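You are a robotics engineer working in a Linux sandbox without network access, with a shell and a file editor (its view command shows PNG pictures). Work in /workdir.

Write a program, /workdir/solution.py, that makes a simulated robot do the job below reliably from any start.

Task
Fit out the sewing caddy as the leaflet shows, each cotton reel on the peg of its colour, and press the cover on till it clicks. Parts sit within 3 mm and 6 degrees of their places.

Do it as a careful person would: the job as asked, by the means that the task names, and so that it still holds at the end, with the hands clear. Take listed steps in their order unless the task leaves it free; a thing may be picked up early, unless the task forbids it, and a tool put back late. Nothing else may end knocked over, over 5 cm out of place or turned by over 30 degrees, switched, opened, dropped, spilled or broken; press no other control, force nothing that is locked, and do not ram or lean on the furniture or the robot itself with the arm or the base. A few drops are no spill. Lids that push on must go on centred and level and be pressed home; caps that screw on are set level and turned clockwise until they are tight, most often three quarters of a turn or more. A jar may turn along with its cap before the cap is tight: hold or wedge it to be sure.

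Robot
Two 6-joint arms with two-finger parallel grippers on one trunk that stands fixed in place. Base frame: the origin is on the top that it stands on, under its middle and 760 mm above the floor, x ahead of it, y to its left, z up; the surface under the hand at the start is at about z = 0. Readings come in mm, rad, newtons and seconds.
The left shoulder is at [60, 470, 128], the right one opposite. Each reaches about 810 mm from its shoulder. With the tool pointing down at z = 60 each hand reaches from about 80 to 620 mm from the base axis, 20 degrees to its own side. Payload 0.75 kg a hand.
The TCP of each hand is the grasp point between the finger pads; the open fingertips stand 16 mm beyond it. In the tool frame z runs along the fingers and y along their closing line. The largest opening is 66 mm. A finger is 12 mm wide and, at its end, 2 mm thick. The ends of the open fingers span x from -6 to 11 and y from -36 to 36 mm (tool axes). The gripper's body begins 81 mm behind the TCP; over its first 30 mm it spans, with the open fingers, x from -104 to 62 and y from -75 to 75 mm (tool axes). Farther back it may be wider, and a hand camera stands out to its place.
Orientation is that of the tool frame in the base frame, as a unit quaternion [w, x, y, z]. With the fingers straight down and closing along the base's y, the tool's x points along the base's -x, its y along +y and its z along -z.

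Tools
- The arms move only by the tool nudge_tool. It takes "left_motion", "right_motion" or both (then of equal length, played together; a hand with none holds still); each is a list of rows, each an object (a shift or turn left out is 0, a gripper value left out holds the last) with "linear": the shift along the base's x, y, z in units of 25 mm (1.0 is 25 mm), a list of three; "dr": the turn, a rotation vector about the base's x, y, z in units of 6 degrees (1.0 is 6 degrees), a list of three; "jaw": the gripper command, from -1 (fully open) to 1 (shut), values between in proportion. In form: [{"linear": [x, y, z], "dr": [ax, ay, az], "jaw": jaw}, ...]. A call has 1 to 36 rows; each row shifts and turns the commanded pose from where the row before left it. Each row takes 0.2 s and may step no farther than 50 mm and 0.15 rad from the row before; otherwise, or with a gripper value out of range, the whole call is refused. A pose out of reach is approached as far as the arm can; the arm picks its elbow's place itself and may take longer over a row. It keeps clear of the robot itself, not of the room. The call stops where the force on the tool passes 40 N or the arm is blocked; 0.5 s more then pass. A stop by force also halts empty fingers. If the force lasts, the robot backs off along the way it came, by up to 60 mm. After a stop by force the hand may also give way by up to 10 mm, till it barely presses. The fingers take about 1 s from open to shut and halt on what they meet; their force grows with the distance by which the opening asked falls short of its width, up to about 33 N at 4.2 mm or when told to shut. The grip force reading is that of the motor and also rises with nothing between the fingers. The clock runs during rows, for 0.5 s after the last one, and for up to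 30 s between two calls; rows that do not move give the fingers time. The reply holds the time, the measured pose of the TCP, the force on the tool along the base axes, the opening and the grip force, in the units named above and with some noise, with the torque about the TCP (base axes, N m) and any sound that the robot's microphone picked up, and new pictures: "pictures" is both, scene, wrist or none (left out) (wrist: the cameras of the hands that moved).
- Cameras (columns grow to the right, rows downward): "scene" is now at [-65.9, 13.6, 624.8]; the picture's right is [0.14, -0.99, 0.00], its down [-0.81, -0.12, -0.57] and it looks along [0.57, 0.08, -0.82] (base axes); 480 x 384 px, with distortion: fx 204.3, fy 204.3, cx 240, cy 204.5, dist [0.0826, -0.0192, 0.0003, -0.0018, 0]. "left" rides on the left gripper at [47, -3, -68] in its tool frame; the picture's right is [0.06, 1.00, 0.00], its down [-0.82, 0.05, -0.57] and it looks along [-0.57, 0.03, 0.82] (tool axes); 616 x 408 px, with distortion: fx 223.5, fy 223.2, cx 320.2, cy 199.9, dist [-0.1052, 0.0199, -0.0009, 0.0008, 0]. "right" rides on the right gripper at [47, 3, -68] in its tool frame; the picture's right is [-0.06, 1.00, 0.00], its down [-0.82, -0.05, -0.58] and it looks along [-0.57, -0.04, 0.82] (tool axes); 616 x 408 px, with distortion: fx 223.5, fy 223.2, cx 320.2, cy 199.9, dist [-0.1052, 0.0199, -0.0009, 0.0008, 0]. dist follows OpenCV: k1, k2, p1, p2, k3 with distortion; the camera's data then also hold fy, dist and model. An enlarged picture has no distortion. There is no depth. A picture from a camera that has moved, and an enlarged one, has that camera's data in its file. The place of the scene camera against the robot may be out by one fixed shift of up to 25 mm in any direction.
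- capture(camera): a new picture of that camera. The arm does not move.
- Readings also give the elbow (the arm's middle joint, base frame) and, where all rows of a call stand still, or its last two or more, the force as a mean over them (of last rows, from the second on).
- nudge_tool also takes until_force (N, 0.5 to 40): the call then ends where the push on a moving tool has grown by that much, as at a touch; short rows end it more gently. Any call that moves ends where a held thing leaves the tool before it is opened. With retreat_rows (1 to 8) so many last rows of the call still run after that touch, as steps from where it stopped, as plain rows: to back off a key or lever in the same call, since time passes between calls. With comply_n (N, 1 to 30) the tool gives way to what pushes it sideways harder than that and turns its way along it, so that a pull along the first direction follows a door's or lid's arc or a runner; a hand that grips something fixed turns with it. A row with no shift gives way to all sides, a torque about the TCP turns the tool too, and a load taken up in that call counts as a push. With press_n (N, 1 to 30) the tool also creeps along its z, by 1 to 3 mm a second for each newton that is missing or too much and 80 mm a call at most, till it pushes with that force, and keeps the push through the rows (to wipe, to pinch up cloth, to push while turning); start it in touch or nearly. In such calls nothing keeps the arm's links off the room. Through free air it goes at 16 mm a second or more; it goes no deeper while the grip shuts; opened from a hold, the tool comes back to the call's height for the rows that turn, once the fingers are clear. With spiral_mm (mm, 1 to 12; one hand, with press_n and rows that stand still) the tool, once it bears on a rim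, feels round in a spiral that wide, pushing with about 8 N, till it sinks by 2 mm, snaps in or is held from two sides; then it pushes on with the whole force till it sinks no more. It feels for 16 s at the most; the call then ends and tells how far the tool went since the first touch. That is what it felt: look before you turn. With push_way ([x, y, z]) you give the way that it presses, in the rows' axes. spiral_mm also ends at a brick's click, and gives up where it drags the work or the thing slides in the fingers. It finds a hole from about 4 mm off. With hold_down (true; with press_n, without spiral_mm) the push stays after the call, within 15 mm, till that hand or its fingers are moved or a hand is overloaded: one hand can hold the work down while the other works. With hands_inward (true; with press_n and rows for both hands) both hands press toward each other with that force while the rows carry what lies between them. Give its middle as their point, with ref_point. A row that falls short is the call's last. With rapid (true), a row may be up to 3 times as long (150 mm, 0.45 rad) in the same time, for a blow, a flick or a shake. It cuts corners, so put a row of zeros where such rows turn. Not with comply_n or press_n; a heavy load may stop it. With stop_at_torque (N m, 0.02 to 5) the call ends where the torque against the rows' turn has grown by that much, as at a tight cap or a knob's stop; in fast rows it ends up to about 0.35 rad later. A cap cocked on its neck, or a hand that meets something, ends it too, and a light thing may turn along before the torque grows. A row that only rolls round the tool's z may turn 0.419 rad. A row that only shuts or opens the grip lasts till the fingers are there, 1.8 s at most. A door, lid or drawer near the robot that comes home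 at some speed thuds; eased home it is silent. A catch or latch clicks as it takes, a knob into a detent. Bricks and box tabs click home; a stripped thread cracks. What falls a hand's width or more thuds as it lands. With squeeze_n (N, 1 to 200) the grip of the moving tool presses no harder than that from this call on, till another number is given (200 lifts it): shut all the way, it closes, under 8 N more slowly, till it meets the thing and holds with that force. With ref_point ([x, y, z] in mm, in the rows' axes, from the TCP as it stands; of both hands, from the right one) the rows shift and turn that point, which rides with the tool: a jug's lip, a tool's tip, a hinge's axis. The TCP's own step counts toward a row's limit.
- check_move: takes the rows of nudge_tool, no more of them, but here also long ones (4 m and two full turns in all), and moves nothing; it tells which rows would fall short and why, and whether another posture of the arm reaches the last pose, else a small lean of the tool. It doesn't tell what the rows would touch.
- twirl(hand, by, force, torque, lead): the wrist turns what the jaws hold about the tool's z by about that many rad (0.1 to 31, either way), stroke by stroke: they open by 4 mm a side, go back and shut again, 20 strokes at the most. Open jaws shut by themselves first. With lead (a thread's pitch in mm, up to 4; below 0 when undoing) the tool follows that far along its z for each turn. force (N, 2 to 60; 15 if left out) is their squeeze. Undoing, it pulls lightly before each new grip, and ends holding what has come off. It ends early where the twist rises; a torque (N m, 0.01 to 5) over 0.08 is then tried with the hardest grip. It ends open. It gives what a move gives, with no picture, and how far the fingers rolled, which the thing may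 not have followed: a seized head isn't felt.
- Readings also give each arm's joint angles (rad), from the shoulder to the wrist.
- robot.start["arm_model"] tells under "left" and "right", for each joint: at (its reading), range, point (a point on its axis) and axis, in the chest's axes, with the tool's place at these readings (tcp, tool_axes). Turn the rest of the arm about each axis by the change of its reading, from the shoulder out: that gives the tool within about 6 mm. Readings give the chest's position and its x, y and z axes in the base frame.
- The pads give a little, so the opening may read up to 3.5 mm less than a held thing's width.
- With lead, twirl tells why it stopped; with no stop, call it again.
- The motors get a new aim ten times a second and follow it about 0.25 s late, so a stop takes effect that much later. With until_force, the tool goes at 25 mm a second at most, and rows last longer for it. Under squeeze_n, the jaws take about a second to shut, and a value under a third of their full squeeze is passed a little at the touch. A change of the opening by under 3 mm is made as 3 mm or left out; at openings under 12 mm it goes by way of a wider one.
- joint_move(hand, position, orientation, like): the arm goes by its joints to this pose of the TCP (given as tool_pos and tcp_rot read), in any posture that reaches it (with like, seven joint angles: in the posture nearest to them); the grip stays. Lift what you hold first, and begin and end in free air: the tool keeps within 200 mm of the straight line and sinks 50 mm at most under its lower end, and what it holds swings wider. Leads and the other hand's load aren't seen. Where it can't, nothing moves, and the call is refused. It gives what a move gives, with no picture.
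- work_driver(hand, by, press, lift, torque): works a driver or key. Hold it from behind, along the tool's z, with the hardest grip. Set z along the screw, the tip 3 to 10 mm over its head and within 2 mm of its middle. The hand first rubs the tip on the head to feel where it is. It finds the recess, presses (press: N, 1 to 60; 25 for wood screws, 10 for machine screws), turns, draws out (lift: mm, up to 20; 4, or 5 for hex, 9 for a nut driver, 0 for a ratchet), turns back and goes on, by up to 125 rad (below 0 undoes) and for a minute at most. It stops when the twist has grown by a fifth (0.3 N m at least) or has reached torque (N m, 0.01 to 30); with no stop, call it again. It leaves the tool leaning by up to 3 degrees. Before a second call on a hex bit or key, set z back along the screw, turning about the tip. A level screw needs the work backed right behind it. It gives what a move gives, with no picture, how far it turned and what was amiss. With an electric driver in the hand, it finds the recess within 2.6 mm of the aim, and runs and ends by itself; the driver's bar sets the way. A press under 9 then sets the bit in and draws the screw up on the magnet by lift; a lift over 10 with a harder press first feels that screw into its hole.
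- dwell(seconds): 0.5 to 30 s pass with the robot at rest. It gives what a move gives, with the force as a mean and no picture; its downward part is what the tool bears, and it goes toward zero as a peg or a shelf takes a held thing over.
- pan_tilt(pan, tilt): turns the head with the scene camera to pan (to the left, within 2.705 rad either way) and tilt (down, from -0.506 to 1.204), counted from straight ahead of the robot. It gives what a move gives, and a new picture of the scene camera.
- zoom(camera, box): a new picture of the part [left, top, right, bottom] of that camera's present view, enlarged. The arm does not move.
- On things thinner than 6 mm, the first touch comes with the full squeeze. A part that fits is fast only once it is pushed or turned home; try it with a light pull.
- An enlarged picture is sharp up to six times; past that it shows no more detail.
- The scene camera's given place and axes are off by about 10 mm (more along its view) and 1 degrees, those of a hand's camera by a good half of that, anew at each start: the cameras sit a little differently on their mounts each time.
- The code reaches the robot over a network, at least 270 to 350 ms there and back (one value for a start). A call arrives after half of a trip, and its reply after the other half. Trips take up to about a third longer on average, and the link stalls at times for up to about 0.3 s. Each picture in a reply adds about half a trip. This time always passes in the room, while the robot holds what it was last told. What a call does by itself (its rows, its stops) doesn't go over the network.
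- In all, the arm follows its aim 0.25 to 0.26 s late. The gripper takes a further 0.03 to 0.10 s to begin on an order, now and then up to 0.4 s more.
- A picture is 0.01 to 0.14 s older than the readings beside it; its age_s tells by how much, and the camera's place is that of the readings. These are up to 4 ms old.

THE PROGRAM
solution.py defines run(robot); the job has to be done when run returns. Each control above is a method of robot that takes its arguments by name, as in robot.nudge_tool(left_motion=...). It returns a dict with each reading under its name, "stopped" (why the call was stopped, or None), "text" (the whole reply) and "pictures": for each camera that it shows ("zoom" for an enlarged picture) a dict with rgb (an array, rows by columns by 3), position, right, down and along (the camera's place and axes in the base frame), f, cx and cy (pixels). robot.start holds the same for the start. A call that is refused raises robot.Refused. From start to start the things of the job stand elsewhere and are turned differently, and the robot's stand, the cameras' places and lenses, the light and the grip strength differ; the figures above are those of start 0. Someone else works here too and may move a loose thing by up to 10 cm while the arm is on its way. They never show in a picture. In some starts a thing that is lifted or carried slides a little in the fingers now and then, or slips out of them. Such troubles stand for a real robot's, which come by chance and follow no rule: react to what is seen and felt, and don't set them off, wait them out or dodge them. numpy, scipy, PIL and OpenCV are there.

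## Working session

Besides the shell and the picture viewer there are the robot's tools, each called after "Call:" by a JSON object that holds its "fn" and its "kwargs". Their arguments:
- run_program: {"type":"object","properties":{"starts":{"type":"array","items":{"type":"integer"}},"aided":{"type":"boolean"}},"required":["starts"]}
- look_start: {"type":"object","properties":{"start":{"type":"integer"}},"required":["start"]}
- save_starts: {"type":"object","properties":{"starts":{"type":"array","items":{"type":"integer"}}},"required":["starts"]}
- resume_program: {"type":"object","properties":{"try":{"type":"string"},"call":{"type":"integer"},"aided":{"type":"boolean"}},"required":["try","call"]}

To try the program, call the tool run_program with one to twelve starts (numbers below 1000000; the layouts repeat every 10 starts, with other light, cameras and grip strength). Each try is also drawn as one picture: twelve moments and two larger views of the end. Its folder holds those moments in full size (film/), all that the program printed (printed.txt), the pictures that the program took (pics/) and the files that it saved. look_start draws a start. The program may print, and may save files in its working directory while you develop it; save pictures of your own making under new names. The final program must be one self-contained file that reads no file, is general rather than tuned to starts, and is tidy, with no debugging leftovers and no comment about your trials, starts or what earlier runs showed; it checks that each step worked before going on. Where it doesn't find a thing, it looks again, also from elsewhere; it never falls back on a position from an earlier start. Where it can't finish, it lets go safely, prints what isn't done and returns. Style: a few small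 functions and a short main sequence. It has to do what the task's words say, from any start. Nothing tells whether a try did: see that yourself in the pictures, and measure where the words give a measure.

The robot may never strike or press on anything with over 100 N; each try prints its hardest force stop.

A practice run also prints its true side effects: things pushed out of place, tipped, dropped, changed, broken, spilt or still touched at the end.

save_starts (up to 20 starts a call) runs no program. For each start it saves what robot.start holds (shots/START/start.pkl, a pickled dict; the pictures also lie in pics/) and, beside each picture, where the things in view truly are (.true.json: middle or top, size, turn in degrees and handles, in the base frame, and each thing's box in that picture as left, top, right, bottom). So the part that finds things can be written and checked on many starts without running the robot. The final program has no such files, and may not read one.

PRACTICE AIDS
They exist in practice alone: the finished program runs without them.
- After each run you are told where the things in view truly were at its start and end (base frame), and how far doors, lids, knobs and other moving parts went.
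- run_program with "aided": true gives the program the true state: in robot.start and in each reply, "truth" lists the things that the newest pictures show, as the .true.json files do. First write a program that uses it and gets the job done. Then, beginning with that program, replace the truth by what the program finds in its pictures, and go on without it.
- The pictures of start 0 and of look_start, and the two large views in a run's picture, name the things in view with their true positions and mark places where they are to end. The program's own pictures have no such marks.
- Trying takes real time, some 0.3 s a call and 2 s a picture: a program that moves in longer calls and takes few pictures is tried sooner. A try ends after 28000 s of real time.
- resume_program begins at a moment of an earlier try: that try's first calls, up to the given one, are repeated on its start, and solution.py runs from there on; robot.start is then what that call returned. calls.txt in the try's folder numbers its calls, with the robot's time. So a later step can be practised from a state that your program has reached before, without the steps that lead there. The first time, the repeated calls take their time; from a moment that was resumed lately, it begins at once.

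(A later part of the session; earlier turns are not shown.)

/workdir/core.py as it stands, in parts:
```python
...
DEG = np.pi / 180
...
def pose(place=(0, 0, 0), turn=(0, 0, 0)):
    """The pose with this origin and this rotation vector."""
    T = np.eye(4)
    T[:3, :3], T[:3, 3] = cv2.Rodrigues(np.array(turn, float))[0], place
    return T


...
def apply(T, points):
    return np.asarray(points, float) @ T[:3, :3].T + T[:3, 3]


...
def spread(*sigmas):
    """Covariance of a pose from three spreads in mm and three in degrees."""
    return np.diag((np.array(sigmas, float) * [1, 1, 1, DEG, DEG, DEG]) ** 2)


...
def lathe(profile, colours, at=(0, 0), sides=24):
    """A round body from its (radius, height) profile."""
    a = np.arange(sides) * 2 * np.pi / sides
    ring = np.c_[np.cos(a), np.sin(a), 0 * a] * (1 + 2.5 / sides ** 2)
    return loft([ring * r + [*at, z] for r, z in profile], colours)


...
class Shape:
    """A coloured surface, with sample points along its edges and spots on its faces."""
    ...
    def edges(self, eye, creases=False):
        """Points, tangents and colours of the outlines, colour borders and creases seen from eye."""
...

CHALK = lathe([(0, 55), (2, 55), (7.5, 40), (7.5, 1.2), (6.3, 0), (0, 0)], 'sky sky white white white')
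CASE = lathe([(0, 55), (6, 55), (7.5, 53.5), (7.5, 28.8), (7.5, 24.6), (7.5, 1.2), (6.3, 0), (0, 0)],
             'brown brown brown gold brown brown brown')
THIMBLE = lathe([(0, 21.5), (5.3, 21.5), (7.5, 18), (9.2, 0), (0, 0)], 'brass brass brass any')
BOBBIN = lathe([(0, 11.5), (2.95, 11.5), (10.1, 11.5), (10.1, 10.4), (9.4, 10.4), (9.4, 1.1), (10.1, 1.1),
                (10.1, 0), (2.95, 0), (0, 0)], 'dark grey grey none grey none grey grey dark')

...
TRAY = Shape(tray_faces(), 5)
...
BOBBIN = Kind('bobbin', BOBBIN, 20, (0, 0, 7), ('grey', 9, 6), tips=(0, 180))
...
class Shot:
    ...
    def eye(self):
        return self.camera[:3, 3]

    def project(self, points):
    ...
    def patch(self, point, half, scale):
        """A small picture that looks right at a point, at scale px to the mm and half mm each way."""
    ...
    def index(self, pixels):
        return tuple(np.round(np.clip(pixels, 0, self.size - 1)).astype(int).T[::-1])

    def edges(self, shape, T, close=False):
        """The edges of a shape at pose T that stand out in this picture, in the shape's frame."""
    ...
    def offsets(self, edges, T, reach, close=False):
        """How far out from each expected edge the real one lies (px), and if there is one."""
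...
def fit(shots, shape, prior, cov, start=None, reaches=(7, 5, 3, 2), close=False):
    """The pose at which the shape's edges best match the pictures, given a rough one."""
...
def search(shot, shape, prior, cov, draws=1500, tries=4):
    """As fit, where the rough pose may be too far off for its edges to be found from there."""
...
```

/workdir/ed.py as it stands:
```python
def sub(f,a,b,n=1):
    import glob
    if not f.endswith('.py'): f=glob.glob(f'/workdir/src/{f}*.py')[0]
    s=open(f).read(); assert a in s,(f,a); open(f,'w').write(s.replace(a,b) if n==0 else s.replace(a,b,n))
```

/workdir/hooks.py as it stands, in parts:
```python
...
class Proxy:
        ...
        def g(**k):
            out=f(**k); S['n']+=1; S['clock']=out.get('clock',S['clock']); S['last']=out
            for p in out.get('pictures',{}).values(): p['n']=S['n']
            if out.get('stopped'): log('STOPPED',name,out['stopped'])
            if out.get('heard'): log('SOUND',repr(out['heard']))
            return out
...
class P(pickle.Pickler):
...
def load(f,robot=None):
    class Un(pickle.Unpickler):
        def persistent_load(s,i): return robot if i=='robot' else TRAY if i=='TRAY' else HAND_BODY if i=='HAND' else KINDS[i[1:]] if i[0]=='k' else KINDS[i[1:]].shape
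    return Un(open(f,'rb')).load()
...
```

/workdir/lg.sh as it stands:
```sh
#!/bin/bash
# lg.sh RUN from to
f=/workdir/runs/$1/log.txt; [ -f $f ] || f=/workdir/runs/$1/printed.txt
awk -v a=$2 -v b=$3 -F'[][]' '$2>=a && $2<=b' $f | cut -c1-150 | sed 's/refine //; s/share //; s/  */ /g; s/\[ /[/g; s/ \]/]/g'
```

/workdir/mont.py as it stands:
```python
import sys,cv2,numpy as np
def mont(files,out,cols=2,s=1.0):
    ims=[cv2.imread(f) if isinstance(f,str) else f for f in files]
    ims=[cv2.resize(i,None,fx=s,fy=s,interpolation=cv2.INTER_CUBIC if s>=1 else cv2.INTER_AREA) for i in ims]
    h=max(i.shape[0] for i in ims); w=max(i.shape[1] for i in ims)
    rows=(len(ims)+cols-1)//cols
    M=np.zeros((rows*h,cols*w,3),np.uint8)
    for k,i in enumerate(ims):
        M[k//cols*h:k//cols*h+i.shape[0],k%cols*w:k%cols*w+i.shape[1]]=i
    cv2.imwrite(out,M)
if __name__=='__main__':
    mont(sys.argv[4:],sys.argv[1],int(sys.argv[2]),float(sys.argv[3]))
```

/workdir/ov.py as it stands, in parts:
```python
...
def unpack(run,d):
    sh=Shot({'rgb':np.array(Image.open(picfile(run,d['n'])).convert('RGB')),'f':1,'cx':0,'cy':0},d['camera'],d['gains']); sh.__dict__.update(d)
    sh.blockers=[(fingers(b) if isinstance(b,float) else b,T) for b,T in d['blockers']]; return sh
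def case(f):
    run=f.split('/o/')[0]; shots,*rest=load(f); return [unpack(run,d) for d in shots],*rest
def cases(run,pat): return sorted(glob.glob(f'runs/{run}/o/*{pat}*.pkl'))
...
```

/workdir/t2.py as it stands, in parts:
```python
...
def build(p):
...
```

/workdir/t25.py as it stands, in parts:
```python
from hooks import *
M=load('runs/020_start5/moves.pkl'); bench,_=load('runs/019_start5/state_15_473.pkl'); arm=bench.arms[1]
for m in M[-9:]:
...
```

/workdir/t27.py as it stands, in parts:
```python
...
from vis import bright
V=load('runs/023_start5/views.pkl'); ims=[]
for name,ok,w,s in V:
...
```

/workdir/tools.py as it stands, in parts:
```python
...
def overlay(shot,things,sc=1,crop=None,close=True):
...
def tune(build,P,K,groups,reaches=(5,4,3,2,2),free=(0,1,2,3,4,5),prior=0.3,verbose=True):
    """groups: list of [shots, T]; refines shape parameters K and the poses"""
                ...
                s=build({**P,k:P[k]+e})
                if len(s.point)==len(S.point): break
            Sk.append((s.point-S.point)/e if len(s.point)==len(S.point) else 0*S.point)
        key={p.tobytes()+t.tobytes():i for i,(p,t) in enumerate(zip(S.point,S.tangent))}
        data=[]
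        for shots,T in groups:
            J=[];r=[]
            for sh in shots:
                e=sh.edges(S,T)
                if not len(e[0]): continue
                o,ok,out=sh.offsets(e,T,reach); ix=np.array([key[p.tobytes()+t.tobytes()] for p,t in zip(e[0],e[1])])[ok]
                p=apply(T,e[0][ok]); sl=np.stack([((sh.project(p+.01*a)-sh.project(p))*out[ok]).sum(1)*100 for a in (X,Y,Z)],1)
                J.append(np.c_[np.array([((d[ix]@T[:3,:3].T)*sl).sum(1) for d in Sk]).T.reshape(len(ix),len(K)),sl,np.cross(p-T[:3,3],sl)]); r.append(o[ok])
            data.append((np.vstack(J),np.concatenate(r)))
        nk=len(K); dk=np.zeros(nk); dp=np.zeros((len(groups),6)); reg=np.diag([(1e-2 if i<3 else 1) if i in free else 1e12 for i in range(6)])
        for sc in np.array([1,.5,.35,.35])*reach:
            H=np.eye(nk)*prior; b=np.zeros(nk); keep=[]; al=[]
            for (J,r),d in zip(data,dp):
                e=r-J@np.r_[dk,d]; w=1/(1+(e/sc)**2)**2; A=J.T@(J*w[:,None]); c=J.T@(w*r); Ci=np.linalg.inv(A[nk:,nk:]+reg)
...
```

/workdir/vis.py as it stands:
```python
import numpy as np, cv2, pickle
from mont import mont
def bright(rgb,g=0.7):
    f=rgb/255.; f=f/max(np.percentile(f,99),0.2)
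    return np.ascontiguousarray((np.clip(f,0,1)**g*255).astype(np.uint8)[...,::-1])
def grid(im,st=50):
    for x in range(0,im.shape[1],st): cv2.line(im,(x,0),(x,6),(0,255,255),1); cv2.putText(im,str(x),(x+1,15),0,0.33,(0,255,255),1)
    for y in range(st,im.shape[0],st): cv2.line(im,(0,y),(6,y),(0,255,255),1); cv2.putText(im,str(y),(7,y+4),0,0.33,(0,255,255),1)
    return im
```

View /workdir/v/a.png

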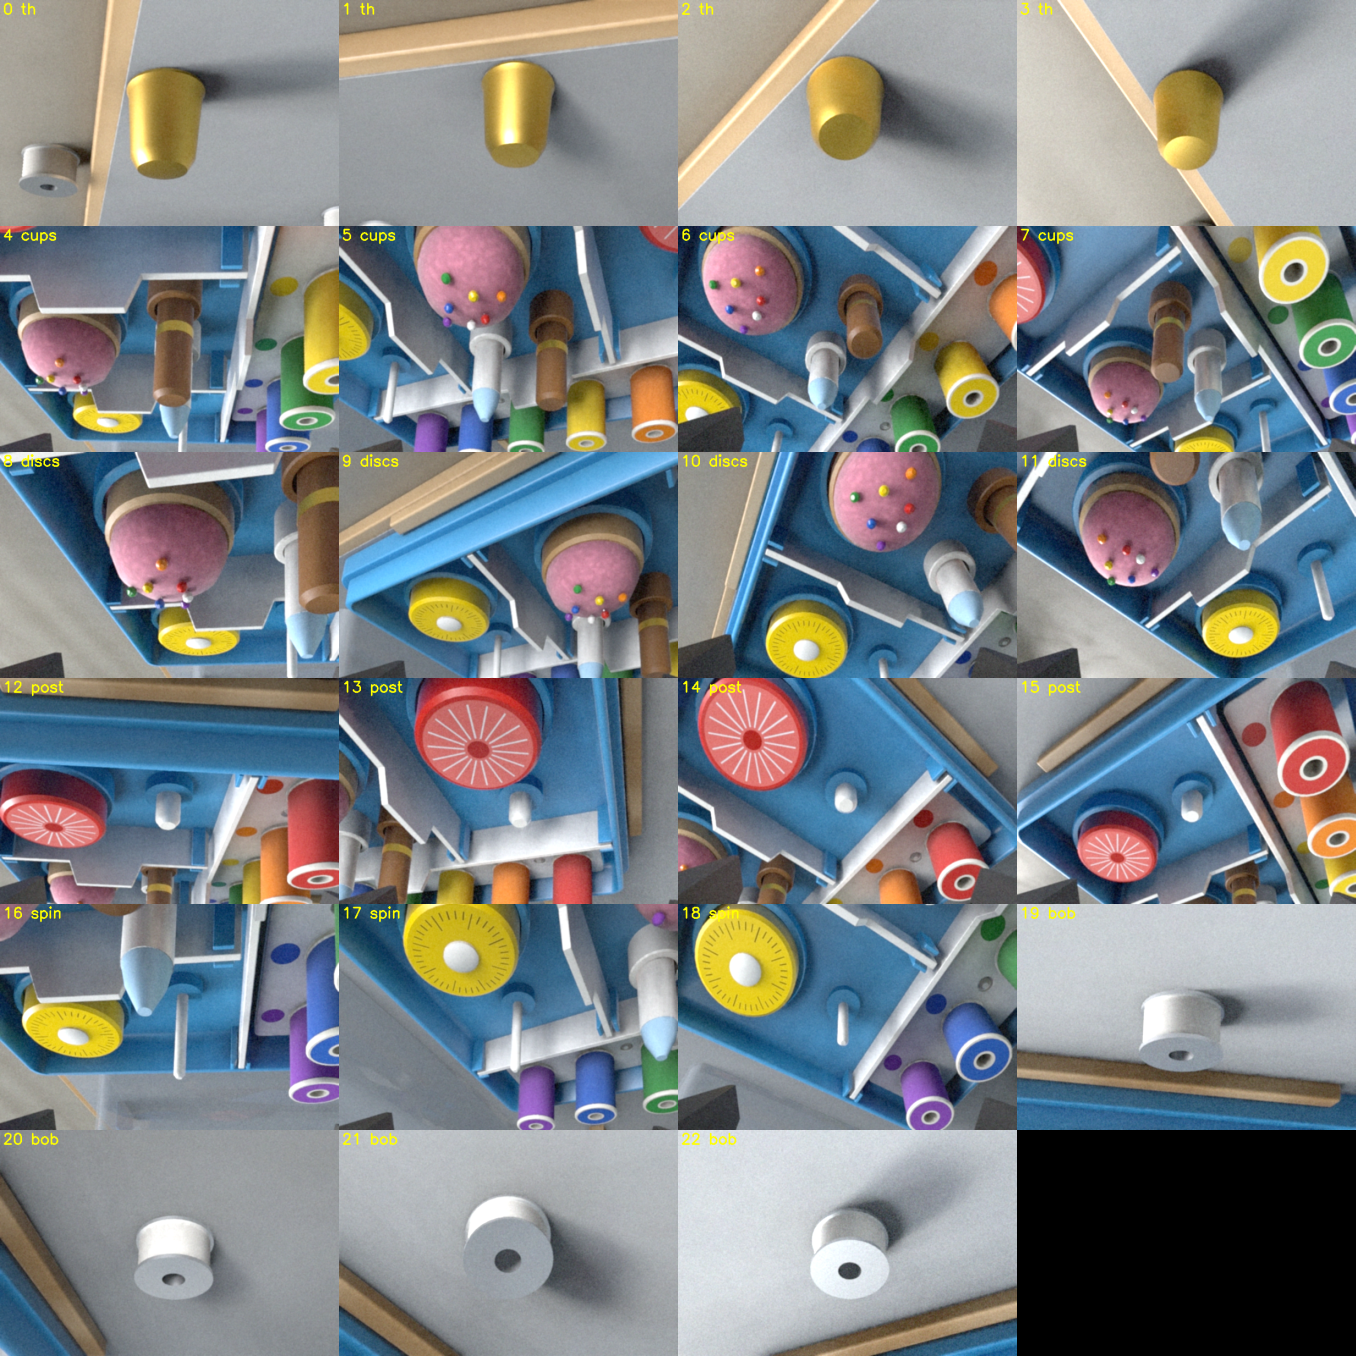

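```bash
cd /workdir; export OMP_NUM_THREADS=1 OPENBLAS_NUM_THREADS=1; python - <<'E'
from ed import sub
sub('tools.py',"e=sh.edges(S,T)","e=sh.edges(S,T,True)")
sub('tools.py',"sh.offsets(e,T,reach);","sh.offsets(e,T,reach,True);")
E
cat > t28.py <<'E'
from ov import *
from tools import tune
np.set_printoptions(precision=2)
R='runs/023_start5'; V=[unpack(R,s) for _,_,_,s in load(R+'/views.pkl')]
ims=[]
def job(build,P,views,p,free=(0,1,2),show=(),extra=(),K=None):
    G=[]
    for v in views:
        sh=V[v]; sh.blockers=[b for b in sh.blockers if np.linalg.norm(b[1][:2,3]-p[:2])>6 or b[0] is TRAY]
        T=pose(p); cov=spread(2,2,2,.1,.1,.1); S=build(P); T=search(sh.patch(T[:3,3],45,2),S,T,cov).pose; T=fit([sh],S,T,cov,close=True).pose; G.append([[sh],T])
    for f in extra:
        shots,k,T,cov,Rr=case(f); G.append([shots[-1:],Rr@pose(-k.half[2]*Z)])
    tune(build,P,K or list(P),G,free=free,reaches=(6,5,4,3,2,2),verbose=False)
    print([g[1][:3,3] for g in G])
    for i in show:
        sh,T=G[i][0][0],G[i][1]; c=sh.project(apply(T,[0,0,build(P).quads[...,2].max()/2])); ims.append(overlay(sh,[(build(P),T)],1.5,np.r_[c-130,c+130]))
th=lambda P:Shape(lathe([(0,22),(P['r0'],22),(P['r1'],P['z1']),(P['r2'],P['z2']),(P['r3'],P['z3']),(P['r3'],0),(0,0)],'brass brass brass brass brass any'),1.5)
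job(th,dict(r0=5.3,r1=7.3,z1=19,r2=8.5,z2=2.4,r3=9.3,z3=1.2),[0,1,2,3],np.array([-86,253,9.2]),show=(0,1,2,3))
bo=lambda P:Shape(lathe([(0,12),(P['h'],12),(P['r'],12),(P['r'],12-P['t']),(P['c'],12-P['t']),(P['c'],P['t']),(P['r'],P['t']),(P['r'],0),(P['h'],0),(0,0)],'dark grey grey none grey none grey grey dark'),1.5)
bench,_=load('runs/019_start5/state_15_473.pkl'); p=[t for k,t in bench.loose if k is BOBBIN and t[2,3]>12][0][:3,3].copy(); p[2]=9.2
job(bo,dict(h=2.95,r=10.1,t=1.1,c=9.4),[19,20,21,22],p,show=(0,1,2,3))
ch=lambda P:Shape(lathe([(0,P['H']),(P['r0'],P['H']),(P['r'],P['z']),(P['r'],1.2),(6.3,0),(0,0)],'sky sky white white white'),1.5)
job(ch,dict(H=55,r0=2,r=7.5,z=40),[5,6,7,10,11,16,17],np.array([0,-17,15]),free=(0,1,3,4),show=(0,2))
ca=lambda P:Shape(lathe([(0,P['H']),(P['r0'],P['H']),(P['r'],P['z']),(P['r'],P['b1']),(P['r'],P['b0']),(P['r'],1.2),(6.3,0),(0,0)],'brown brown brown gold brown brown brown'),1.5)
job(ca,dict(H=55,r0=6,r=7.5,z=53.5,b1=28.8,b0=24.6),[4,5,6,7,8,9],np.array([0,17,15]),free=(0,1,3,4),show=(0,3))
mont(ims,'v/a.png',4,.9)
E
python t28.py
```

```text
 {'r0': 5.94, 'r1': 8.11, 'z1': 18.43, 'r2': 9.26, 'z2': 3.53, 'r3': 10.0, 'z3': 0.87}
[array([-84.16, 239.71,   3.91]), array([-81.31, 251.76,   4.44]), array([-84.62, 250.46,   1.45]), array([-89.76, 247.84,   3.03])]

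 {'h': 3.08, 'r': 10.5, 't': 1.07, 'c': 9.61}
[array([ -1.53, 174.16,   7.87]), array([  0.79, 176.98,   7.06]), array([ -1.16, 176.24,   5.78]), array([ -3.41, 174.79,   5.71])]

 {'H': 59.07, 'r0': 1.92, 'r': 7.33, 'z': 45.35}
[array([ -0.13, -17.69,  15.29]), array([ -1.52, -17.34,  19.45]), array([  1.03, -15.03,  20.75]), array([ -1.66, -16.72,  18.59]), array([  0.87, -15.92,  19.2 ]), array([ -0.32, -19.87,  18.88]), array([ -3.28, -17.36,  13.75])]

 {'H': 54.29, 'r0': 5.85, 'r': 7.58, 'z': 52.2, 'b1': 27.61, 'b0': 23.35}
[array([-0.6 , 14.35, 13.9 ]), array([ 2.78, 16.84, 13.83]), array([-0.47, 16.79, 14.65]), array([-1.23, 16.54, 14.64]), array([ 0.82, 15.54, 14.59]), array([ 4.15, 17.09, 13.9 ])]
```

View /workdir/v/a.png

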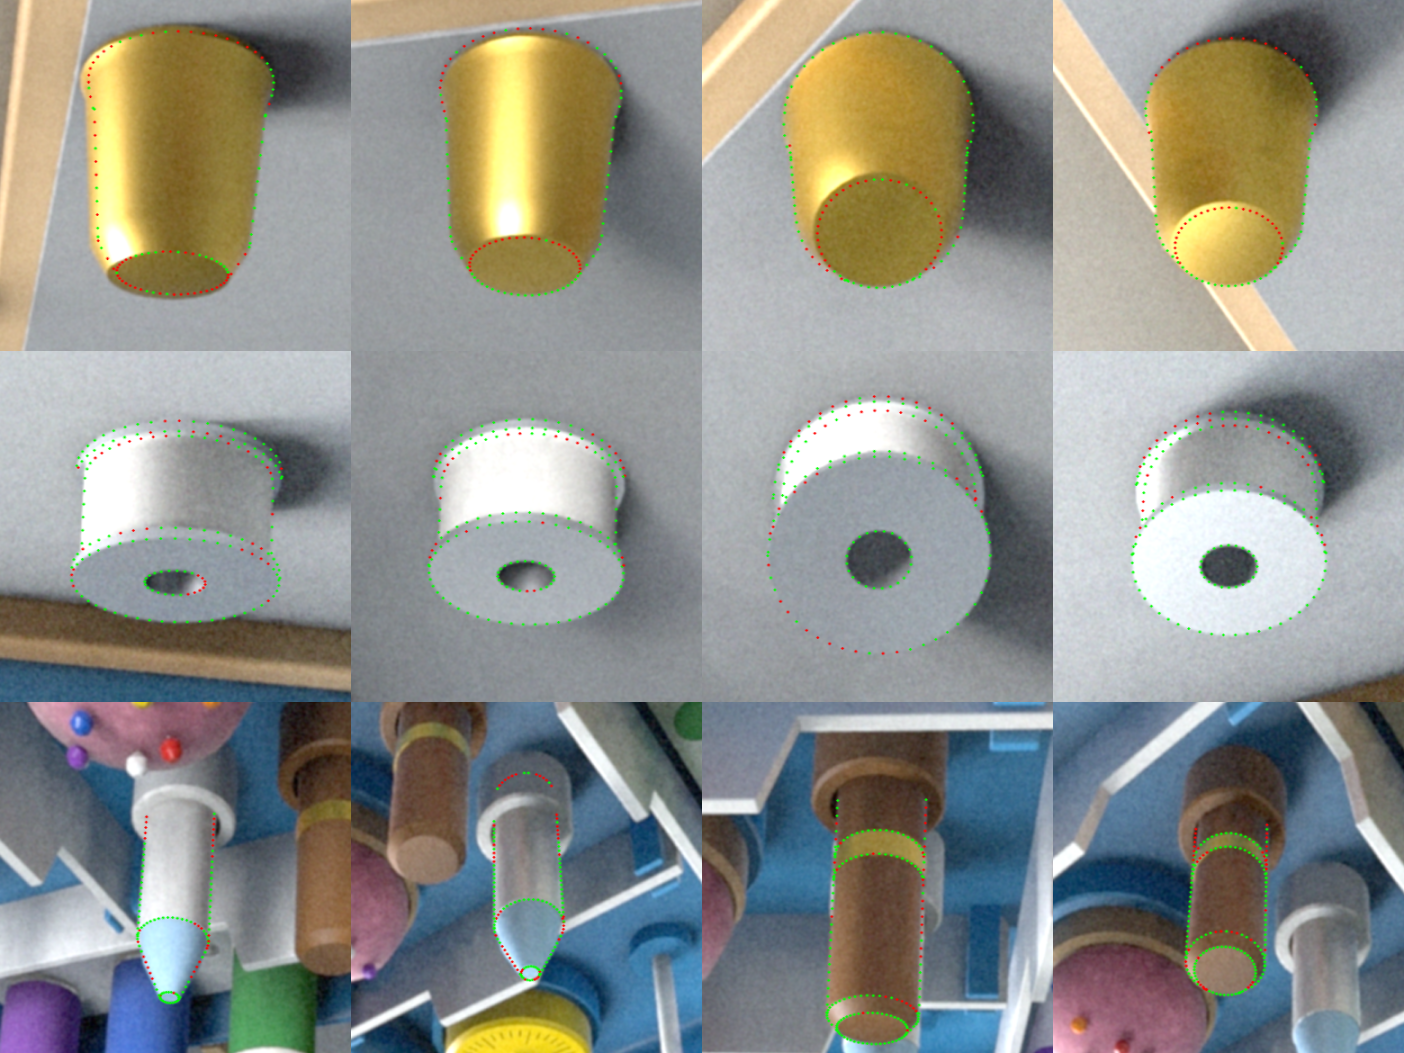

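```bash
cd /workdir; export OMP_NUM_THREADS=1 OPENBLAS_NUM_THREADS=1; ./lg.sh 019_start5 473 575 | head -40; echo; ./lg.sh 019_start5 1493 1640 | grep -v settled | tail -32
```

```text
[473] needle case [0.9 -0.1 -1. 0.2 0.6 0.] 0.73 n 70 at [0.9 16.9 41.5] axis [0.6 -0.2]
[473] == step 15 thimble t=756
[473] plan l0.5 -45/-0>-60/0 at [-86.4 253. 19.9] tilt 0
[475] thimble [-0.6 0.5 3.3 0.1 0.4 -0.] 0.57 n 35 at [-87.8 252.9 24.] axis [0.4 -0.1]
[475] plan l0.5 -45/-0>-60/0 at [-87.8 252.9 24.] tilt 0
[477] settled in 0 [0.4 0.9 -0.5]
[479] grip 0.0 -> 16.6 F33 moved [0.3 -1. -0.1]
[483] thimble [-0.6 0.4 1.4 -4.3 -2.4 -0.] 0.69 n 74 at [1.3 87.8 97.6] axis [-2.4 3.9]
[486] thimble [0. 0. 0.1 0. -0.5 0.4] 0.70 n 74 at [3.9 86.2 50.6] axis [-0.5 0.]
[494] settled in 8 [-0.3 0.2 -1.]
[495] entered [-0.9 0.2 2.1] F [-4.1 3.1 -0.3]
[497] calib False [0. 0. 0. 0. 0. 0.]
[498] thimble [-0.2 0.4 0.4 -0.2 -0. 0.2] 0.77 n 83 at [0.9 85.5 36.3] axis [-0.2 0.5]
[502] thimble [-0.4 0.1 0.6 -0. -1.2 0.4] 0.67 n 72 at [2.8 85.5 51.8] axis [-1.6 0.4]
[509] settled in 7 [0.1 0.1 0.7]
[510] entered [-0.3 0.1 2.3] F [-2.3 2.2 0.8]
[512] calib False [0. 0. 0. 0. 0. 0.]
[513] thimble [-0.1 0.2 0.2 1.3 0.2 -0.] 0.64 n 67 at [1.5 85.4 36.1] axis [0.1 -1.]
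[517] thimble [-0. 0.1 0.2 -0.1 0.3 0.1] 0.71 n 75 at [1.7 87.3 48.9] axis [0.3 -0.1]
[521] settled in 4 [-0.6 -0.1 0.1]
[522] entered [-1. 0.4 2.] F [-3.3 4.3 4.]
[525] thimble [-0.2 0.4 1. -1.5 -1.3 0.4] 0.67 n 74 at [0.9 85.5 36.] axis [-1.3 1.7]
[529] thimble [-0. 0.1 0.3 -0.2 -0. 0.2] 0.68 n 77 at [4. 86.3 50.7] axis [-0. 0.4]
[537] settled in 8 [2. -0.3 2.7]
[538] entered [-1. 0.3 2.4] F [-1.5 2.5 8.2]
[540] calib False [0. 0. 0. 0. 0. 0.]
[541] thimble [-0. -0.1 -0. -0.5 -0.3 0.4] 0.61 n 69 at [1.2 85.7 36.3] axis [-0.2 1.2]
[544] calib False [0. 0. 0. 0. 0. 0.]
[545] thimble [-0. 0. 0.2 -0.4 -0.1 0.5] 0.64 n 71 at [0.1 87.3 43.9] axis [0.8 0.1]
[552] settled in 7 [-0.5 0.4 -1.3]
[553] entered [-0.7 0.9 2.1] F [-2.8 1.7 0.4]
[555] calib False [0. 0. 0. 0. 0. 0.]
[556] thimble [-0.1 0.1 0.4 -0.9 -0.3 0.] 0.62 n 68 at [1.5 86.2 36.8] axis [-0.5 1.3]
[559] calib False [0. 0. 0. 0. 0. 0.]
[560] thimble [0. -0. -0.2 0.3 -0. 0.1] 0.68 n 77 at [2.8 87. 50.] axis [-0.2 -0.4]
[563] settled in 3 [-0.3 -0.2 -0.3]
[564] entered [-0.7 0.1 2.5] F [-5. 5.2 -0.4]
[566] calib False [0. 0. 0. 0. 0. 0.]
[567] thimble [0.1 0. -0.1 -1.6 -0.5 0.2] 0.61 n 63 at [1.5 85.5 36.2] axis [-0.6 1.8]
[571] grip 22.0 -> 22.3 F0 moved [0.1 -0.1 0.1]

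[1542] entered [-1.2 -0.1 1.5] F [-2.6 -1.5 5.3]
[1545] thimble [0.1 -0. -0.1 -1.6 -0.7 0.1] 0.56 n 62 at [1.5 85.2 34.4] axis [-0.8 2.]
[1548] calib False [0. 0. 0. 0. 0. 0.]
[1549] thimble [0. 0. -0.4 -0.5 -1. 0.3] 0.56 n 63 at [2.8 86.9 47.9] axis [-1. 0.5]
[1558] entered [-0.8 0.4 -0.] F [-3.3 2.5 0.7]
[1561] thimble [0.1 -0.2 -0.9 0.3 -0.1 0.3] 0.61 n 68 at [1.9 85.6 33.4] axis [0. 0.1]
[1564] calib False [0. 0. 0. 0. 0. 0.]
[1565] thimble [-0.1 0.1 0.2 -0.1 -0.1 0.4] 0.59 n 66 at [3.8 87.4 47.8] axis [0.1 -0.2]
[1574] entered [-1.2 0.8 0.8] F [-4.8 3.9 -0.1]
[1577] thimble [-0.1 0.2 0.8 -0.3 0.2 0.] 0.57 n 63 at [1.8 85.7 34.5] axis [0.2 0.7]
[1580] calib False [0. 0. 0. 0. 0. 0.]
[1581] thimble [0.2 -0.8 -2.1 3.1 -0.2 0.2] 0.54 n 57 at [3.8 88.1 46.7] axis [-0.2 -3.2]
[1590] entered [-0.4 -0.3 0.5] F [0. -1.7 0.7]
[1592] calib False [0. 0. 0. 0. 0. 0.]
[1593] thimble [0.2 -0.5 -1.3 1.2 0.6 -0.2] 0.58 n 62 at [2.2 84.8 31.] axis [0.7 -0.9]
[1594] grip 22.0 -> 22.3 F0 moved [2. -1.7 -0.9]
[1596] thimble [-0. 0.4 1.6 -1.4 -0.4 0.] 0.43 n 23 at [2. 85.4 31.3] axis [-0.4 1.4]
[1596] == step 16 bobbin t=2386
[1596] plan l0.4 0/20>-30/20 at [-116. 184. 5.4] tilt 0
[1598] bobbin [-0.5 -0.1 0.6 -0.2 -0.2 -0.] 0.70 n 107 at [-120.6 183.6 8.2] axis [0.5 -0.5]
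[1598] plan l0.3 -15/19>-30/20 at [-120.6 183.6 8.2] tilt 1
[1610] grip 0.0 -> 18.9 F33 moved [1.2 -0.4 0.8]
[1614] bobbin [-0.4 0. 0.6 -1.7 -4.5 -0.4] 0.73 n 221 at [2.9 -81.4 95.] axis [-4.4 2.2]
[1617] bobbin [0.1 -0. -0. -0.2 -0.3 0.1] 0.80 n 242 at [3.7 -82.5 72.7] axis [-0.1 0.6]
[1624] entered [-0.7 -0.4 0.9] F [3.3 -7.8 2.]
[1627] bobbin [-0.1 0. 0.1 -0.2 0.2 -0.2] 0.70 n 200 at [1.9 -84.9 25.9] axis [0.2 0.2]
[1628] grip 25.0 -> 24.8 F0 moved [0.6 -0.6 0.1]
[1630] bobbin [-0.1 -0.1 2. -0.2 -0.8 0.] 0.68 n 97 at [1.9 -85.1 26.6] axis [-0.8 0.2]
[1630] == step 17 bobbin t=2441
[1630] plan l1.7 -60/10>-60/10 at [-101.7 407.7 5.9] tilt 0
[1632] bobbin [-0. -0. 0.1 -0.8 -0.2 0.] 0.71 n 105 at [-104.9 407.1 8.8] axis [0.7 -2.]
[1632] plan l1.7 -60/8>-60/10 at [-104.9 407.1 8.8] tilt 2
```

```bash
cd /workdir; export OMP_NUM_THREADS=1 OPENBLAS_NUM_THREADS=1; cat > t29.py <<'E'
from ov import *
from tools import tune
np.set_printoptions(precision=2)
R='runs/023_start5'; V=[unpack(R,s) for _,_,_,s in load(R+'/views.pkl')]
ims=[]
def job(build,P,views,p,extra,show=(),K=None,H=22):
    G=[]
    for v in views:
        sh=V[v]; sh.blockers=[b for b in sh.blockers if np.linalg.norm(b[1][:2,3]-p[:2])>6 or b[0] is TRAY]
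        T=pose(p); cov=spread(3,3,3,2,2,.1); S=build(P); T=search(sh.patch(T[:3,3],45,2),S,T,cov).pose; T=fit([sh],S,T,cov,close=True).pose; G.append([[sh],T])
    for f in extra:
        shots,k,T,cov,Rr=case(f); T=Rr@pose(-k.half[2]*Z); T=fit(shots[-1:],build(P),T,spread(4,4,4,3,3,.1),close=True,reaches=(10,7,5,3,3)).pose; G.append([shots[-1:],T])
    tune(build,P,K or list(P),G,free=(0,1,2,3,4),reaches=(7,6,5,4,3,3,2),verbose=False)
    for g,n in zip(G,list(views)+[f[5:15]+f.split('/')[-1][:5] for f in extra]): print(n,g[1][:3,3],g[1][:2,2]/DEG,'eye dz %.0f'%(g[0][0].eye[2]-g[1][2,3]))
    for i in show:
        sh,T=G[i][0][0],G[i][1]; c=sh.project(apply(T,[0,0,H/2])); ims.append(overlay(sh,[(build(P),T)],1.5,np.r_[c-130,c+130]))
th=lambda P:Shape(lathe([(0,P['H']),(P['r0'],P['H']),(P['r1'],P['z1']),(P['r2'],P['z2']),(9.5,P['z3']),(9.5,0),(0,0)],'brass brass brass brass brass any'),1.5)
ex=[f'runs/019_start5/o/{n}_thimble.pkl' for n in '0475 0483 0498 0513 0525 0575 1561 1593 1596'.split()]+cases('019_start0','059[0-9]_th')+cases('019_start0','061[0-9]_th')
job(th,dict(H=21,r0=5.9,r1=7.8,z1=17.8,r2=8.7,z2=3,z3=1.),[0,1,2,3],np.array([-86,253,9.2]),ex,show=(0,3,5,6))
bo=lambda P:Shape(lathe([(0,P['H']),(P['h'],P['H']),(10.25,P['H']),(10.25,P['H']-P['t']),(P['c'],P['H']-P['t']),(P['c'],P['t']),(10.25,P['t']),(10.25,0),(P['h'],0),(0,0)],'dark grey grey none grey none grey grey dark'),1.5)
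bench,_=load('runs/019_start5/state_15_473.pkl'); p=[t for k,t in bench.loose if k is BOBBIN and t[2,3]>12][0][:3,3].copy(); p[2]=9.2
job(bo,dict(H=11.7,h=3,t=1.1,c=9.4),[19,20,21,22],p,cases('019_start5','bobbin')[:6],show=(0,2,6,7),H=12)
mont(ims,'v/a.png',4,.9)
E
python t29.py
```

```text
 {'H': 19.96, 'r0': 5.96, 'r1': 7.74, 'z1': 16.85, 'r2': 8.91, 'z2': 1.65, 'z3': 0.28}
0 [-86.54 252.92  11.64] [0.09 0.08] eye dz 74
1 [-87.27 253.17   9.83] [-0.07 -0.33] eye dz 99
2 [-87.6  253.49   9.73] [ 0.08 -0.02] eye dz 138
3 [-86.88 253.46  10.97] [-0.16  0.26] eye dz 132
019_start50475_ [-87.41 252.48  11.92] [0.21 0.12] eye dz 155
019_start50483_ [ 2.69 85.94 83.67] [-0.32  0.36] eye dz 95
019_start50498_ [ 1.77 84.5  21.99] [ 1.92 -3.09] eye dz 98
019_start50513_ [ 2.21 84.76 21.51] [ 3.4  -4.24] eye dz 98
019_start50525_ [ 1.92 84.2  21.53] [ 1.7 -1. ] eye dz 96
019_start50575_ [-88.19 253.9   11.83] [0.12 0.07] eye dz 154
019_start51561_ [ 2.03 85.14 21.44] [ 2.07 -1.89] eye dz 97
019_start51593_ [ 2.06 84.94 21.5 ] [2.18 0.89] eye dz 96
019_start51596_ [ 2.01 84.89 22.09] [-0.18  0.12] eye dz 149
019_start00594_ [-67.87 237.7   10.02] [0.57 0.01] eye dz 155
019_start00611_ [ 1.89 85.64 22.24] [  5.83 -10.62] eye dz 97
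019_start00615_ [ 3.18 84.42 32.98] [ 2.86 -4.72] eye dz 92

 {'H': 10.65, 'h': 3.01, 't': 0.01, 'c': 9.35}
19 [ -2.22 177.71  10.75] [0.19 0.21] eye dz 69
20 [ -1.79 177.51  10.2 ] [-4.68  0.59] eye dz 93
21 [ -2.64 177.59  10.86] [-1.79  1.6 ] eye dz 132
22 [ -2.19 177.51  10.12] [-0.19  0.05] eye dz 127
019_start51598_ [-119.33  183.69    1.73] [-2.6  -0.16] eye dz 144
019_start51614_ [  5.08 -82.21  88.78] [-8.03  3.21] eye dz 68
019_start51617_ [  5.15 -83.08  66.41] [-3.44  1.59] eye dz 74
019_start51627_ [  2.77 -85.22  20.12] [-0.06  0.05] eye dz 74
019_start51630_ [  2.38 -85.31  20.6 ] [ 0.12 -0.13] eye dz 129
019_start51632_ [-104.49  406.23    2.18] [-0.15  0.32] eye dz 158
```

View /workdir/v/a.png

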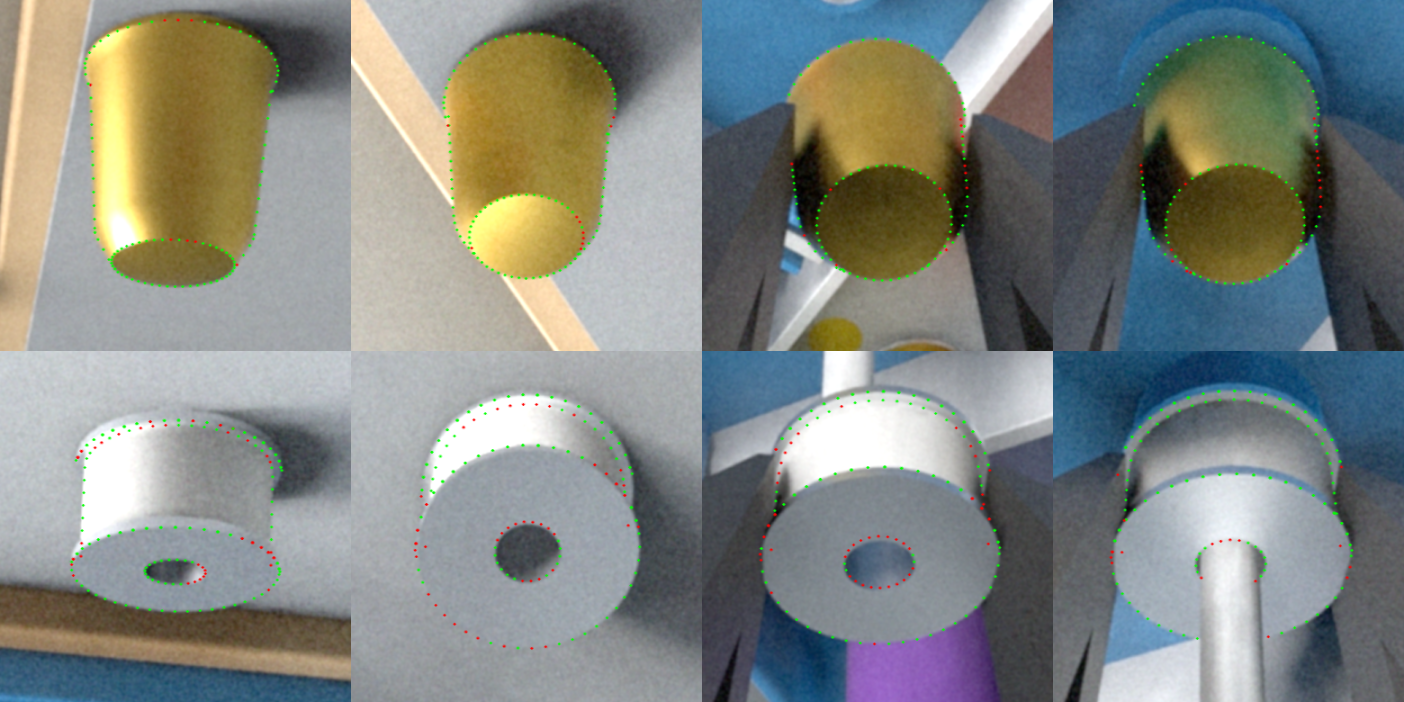

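```bash
cd /workdir; export OMP_NUM_THREADS=1 OPENBLAS_NUM_THREADS=1; python - <<'E'
s=open('t29.py').read(); s=s[:s.index('th=lambda')]
s=s.replace("for g,n in zip(G,list(views)+[f[5:15]+f.split('/')[-1][:5] for f in extra]): print(n,g[1][:3,3],g[1][:2,2]/DEG,'eye dz %.0f'%(g[0][0].eye[2]-g[1][2,3]))","print('; '.join('%s z%.1f t%.0f d%.0f'%(n,g[1][2,3],np.degrees(np.arccos(g[1][2,2])),g[0][0].eye[2]-g[1][2,3]) for g,n in zip(G,list(views)+[f.split('/')[-1][:4] for f in extra])))")
s=s.replace("np.r_[c-130,c+130]","np.r_[c-150,c+150]").replace(",1.5,np",",1.2,np")
open('t30.py','w').write(s+'''
def ex(p): return cases('019_start0',p)+cases('019_start5',p)
ch=lambda P:Shape(lathe([(0,P['H']),(P['r0'],P['H']),(7.5,P['z']),(7.5,P['c']),(P['rb'],0),(0,0)],'sky sky white white white'),1.5)
job(ch,dict(H=55,r0=2,z=40,c=1.2,rb=6.3),[],None,ex('chalk'),show=(0,1,2,3),H=55)
ca=lambda P:Shape(lathe([(0,P['H']),(P['r0'],P['H']),(7.5,P['z']),(7.5,P['b1']),(7.5,P['b0']),(7.5,P['c']),(6.3,0),(0,0)],'brown brown brown gold brown brown brown'),1.5)
job(ca,dict(H=55,r0=5.85,z=52.8,b1=28.4,b0=24.2,c=1.2),[],None,ex('needle_case'),show=(0,1,5,7),H=55)
wh=lambda P:Shape(lathe([(0,P['H']),(P['r0'],P['H']),(P['r1'],P['H']),(P['r2'],P['H']-.2),(23,P['z']),(23,1),(22,0),(0,0)],'red rose red red red red red',sides=32),1.5)
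job(wh,dict(H=16,r0=4.2,r1=20.1,r2=21,z=13.8),[12,13,14,15],np.array([-50,85,19]),ex('wheel')[:8],show=(0,5),H=16)
ta=lambda P:Shape(lathe([(0,P['T']),(P['r0'],P['T']),(P['r1'],P['H']+1),(P['r1'],P['H']),(P['r2'],P['H']),(23,P['z']),(23,1),(22,0),(0,0)],'white white white yellow yellow yellow yellow yellow',sides=32),1.5)
job(ta,dict(T=18,H=15.8,r0=5.8,r1=7,r2=21,z=13.8),[9,11,16,17,18],np.array([-50,-85,19]),ex('tape')[:8],show=(2,6),H=16)
mont(ims,'v/a.png',4,.9)
''')
E
python t30.py
```

```text
 {'H': 55.07, 'r0': 2.03, 'z': 41.08, 'c': 0.27, 'rb': 6.3}
0536 z4.4 t2 d143; 0545 z85.7 t2 d104; 0548 z35.6 t1 d101; 0561 z31.7 t2 d102; 0566 z15.8 t1 d98; 0569 z17.3 t1 d129; 0413 z13.9 t0 d138; 0421 z86.3 t1 d103; 0424 z37.0 t2 d102; 0436 z15.7 t2 d101; 0439 z17.1 t0 d133

 {'H': 56.05, 'r0': 5.76, 'z': 53.97, 'b1': 29.7, 'b0': 25.51, 'c': 1.89}
0571 z8.8 t0 d144; 0581 z85.3 t0 d109; 0584 z33.5 t1 d107; 0589 z12.8 t0 d107; 0592 z13.0 t0 d140; 0441 z10.3 t90 d120; 0444 z10.7 t90 d170; 0460 z81.6 t5 d64; 0463 z32.4 t1 d53; 0470 z12.9 t1 d52; 0473 z13.0 t0 d86

 {'H': 16.35, 'r0': 4.01, 'r1': 20.01, 'r2': 21.47, 'z': 14.49}
12 z20.9 t0 d100; 13 z20.3 t0 d126; 14 z20.4 t0 d174; 15 z21.3 t0 d166; 0449 z0.9 t0 d158; 0462 z82.0 t1 d86; 0465 z29.0 t1 d86; 0472 z30.2 t5 d86; 0482 z19.5 t0 d90; 0485 z19.9 t0 d140; 0302 z2.2 t0 d155; 0310 z85.1 t1 d83

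 {'T': 17.07, 'H': 16.05, 'r0': 6.97, 'r1': 7.05, 'r2': 21.46, 'z': 14.47}
9 z20.2 t0 d129; 11 z21.7 t0 d167; 16 z21.1 t0 d116; 17 z20.0 t0 d141; 18 z20.5 t0 d189; 0513 z10.5 t0 d141; 0522 z85.6 t1 d81; 0525 z31.8 t1 d82; 0531 z19.7 t0 d82; 0534 z20.0 t0 d129; 0381 z11.2 t0 d141; 0390 z85.1 t0 d80; 0393 z28.9 t1 d82
```

View /workdir/v/a.png

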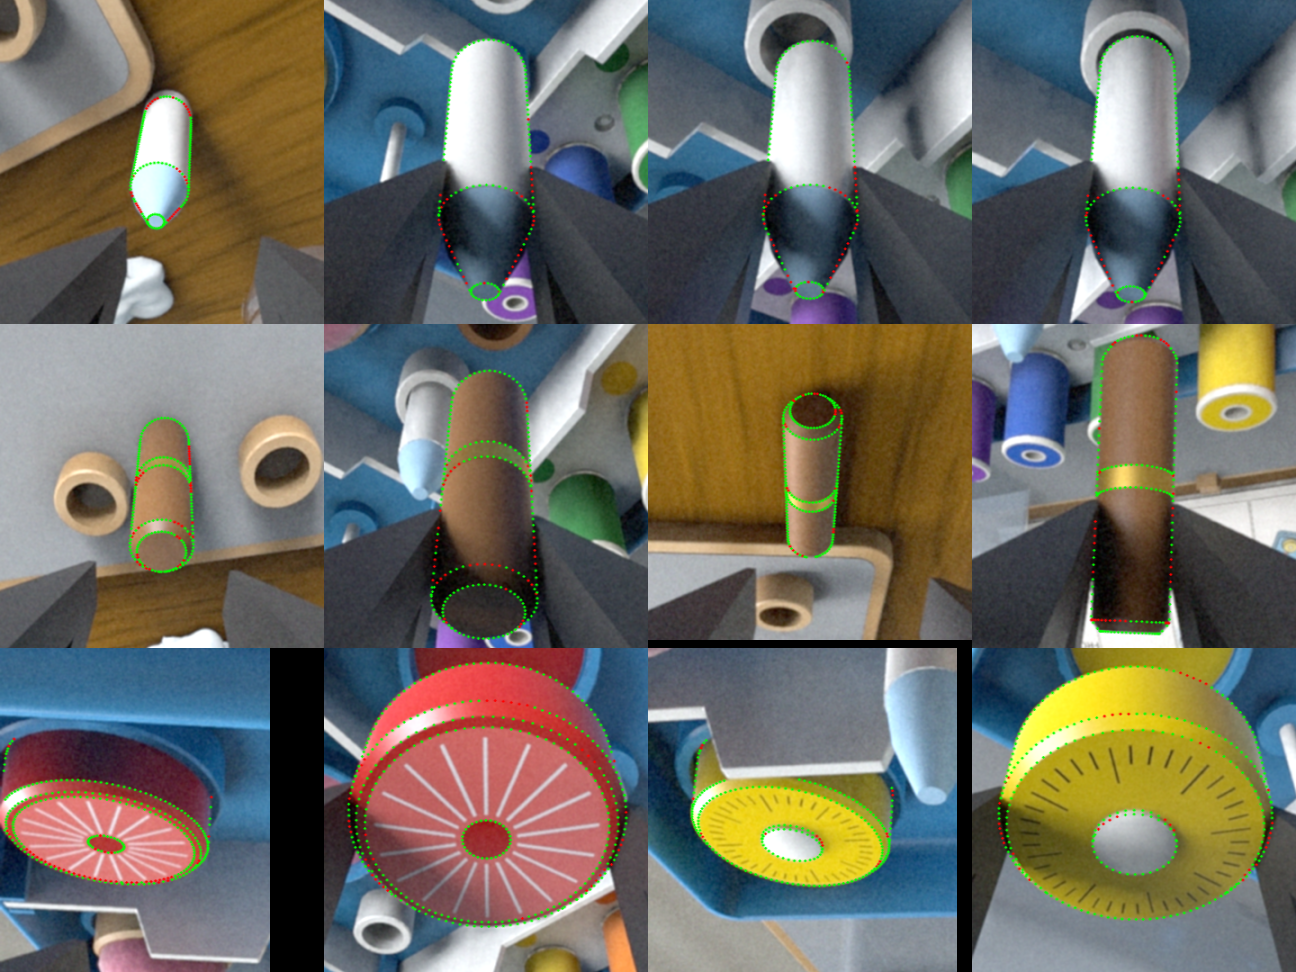

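```bash
cd /workdir; export OMP_NUM_THREADS=1 OPENBLAS_NUM_THREADS=1; cat > t31.py <<'E'
from ov import *
from vis import bright
ims=[]
for f in cases('019_start5','needle_case')[:4]+cases('019_start0','needle_case')[:1]+cases('018_start1','needle_case')[:1]:
    shots,k,T,cov,R=case(f); sh=shots[-1]; c=sh.project(R[:3,3]).astype(int); x=int(np.clip(c[0]-75,0,460))
    ims.append(cv2.resize(bright(sh.rgb*1.3)[:,x:x+150],None,fx=2,fy=2,interpolation=cv2.INTER_CUBIC))
mont(ims,'v/a.png',6,1)
E
python t31.py
```

```text
(no output)
```

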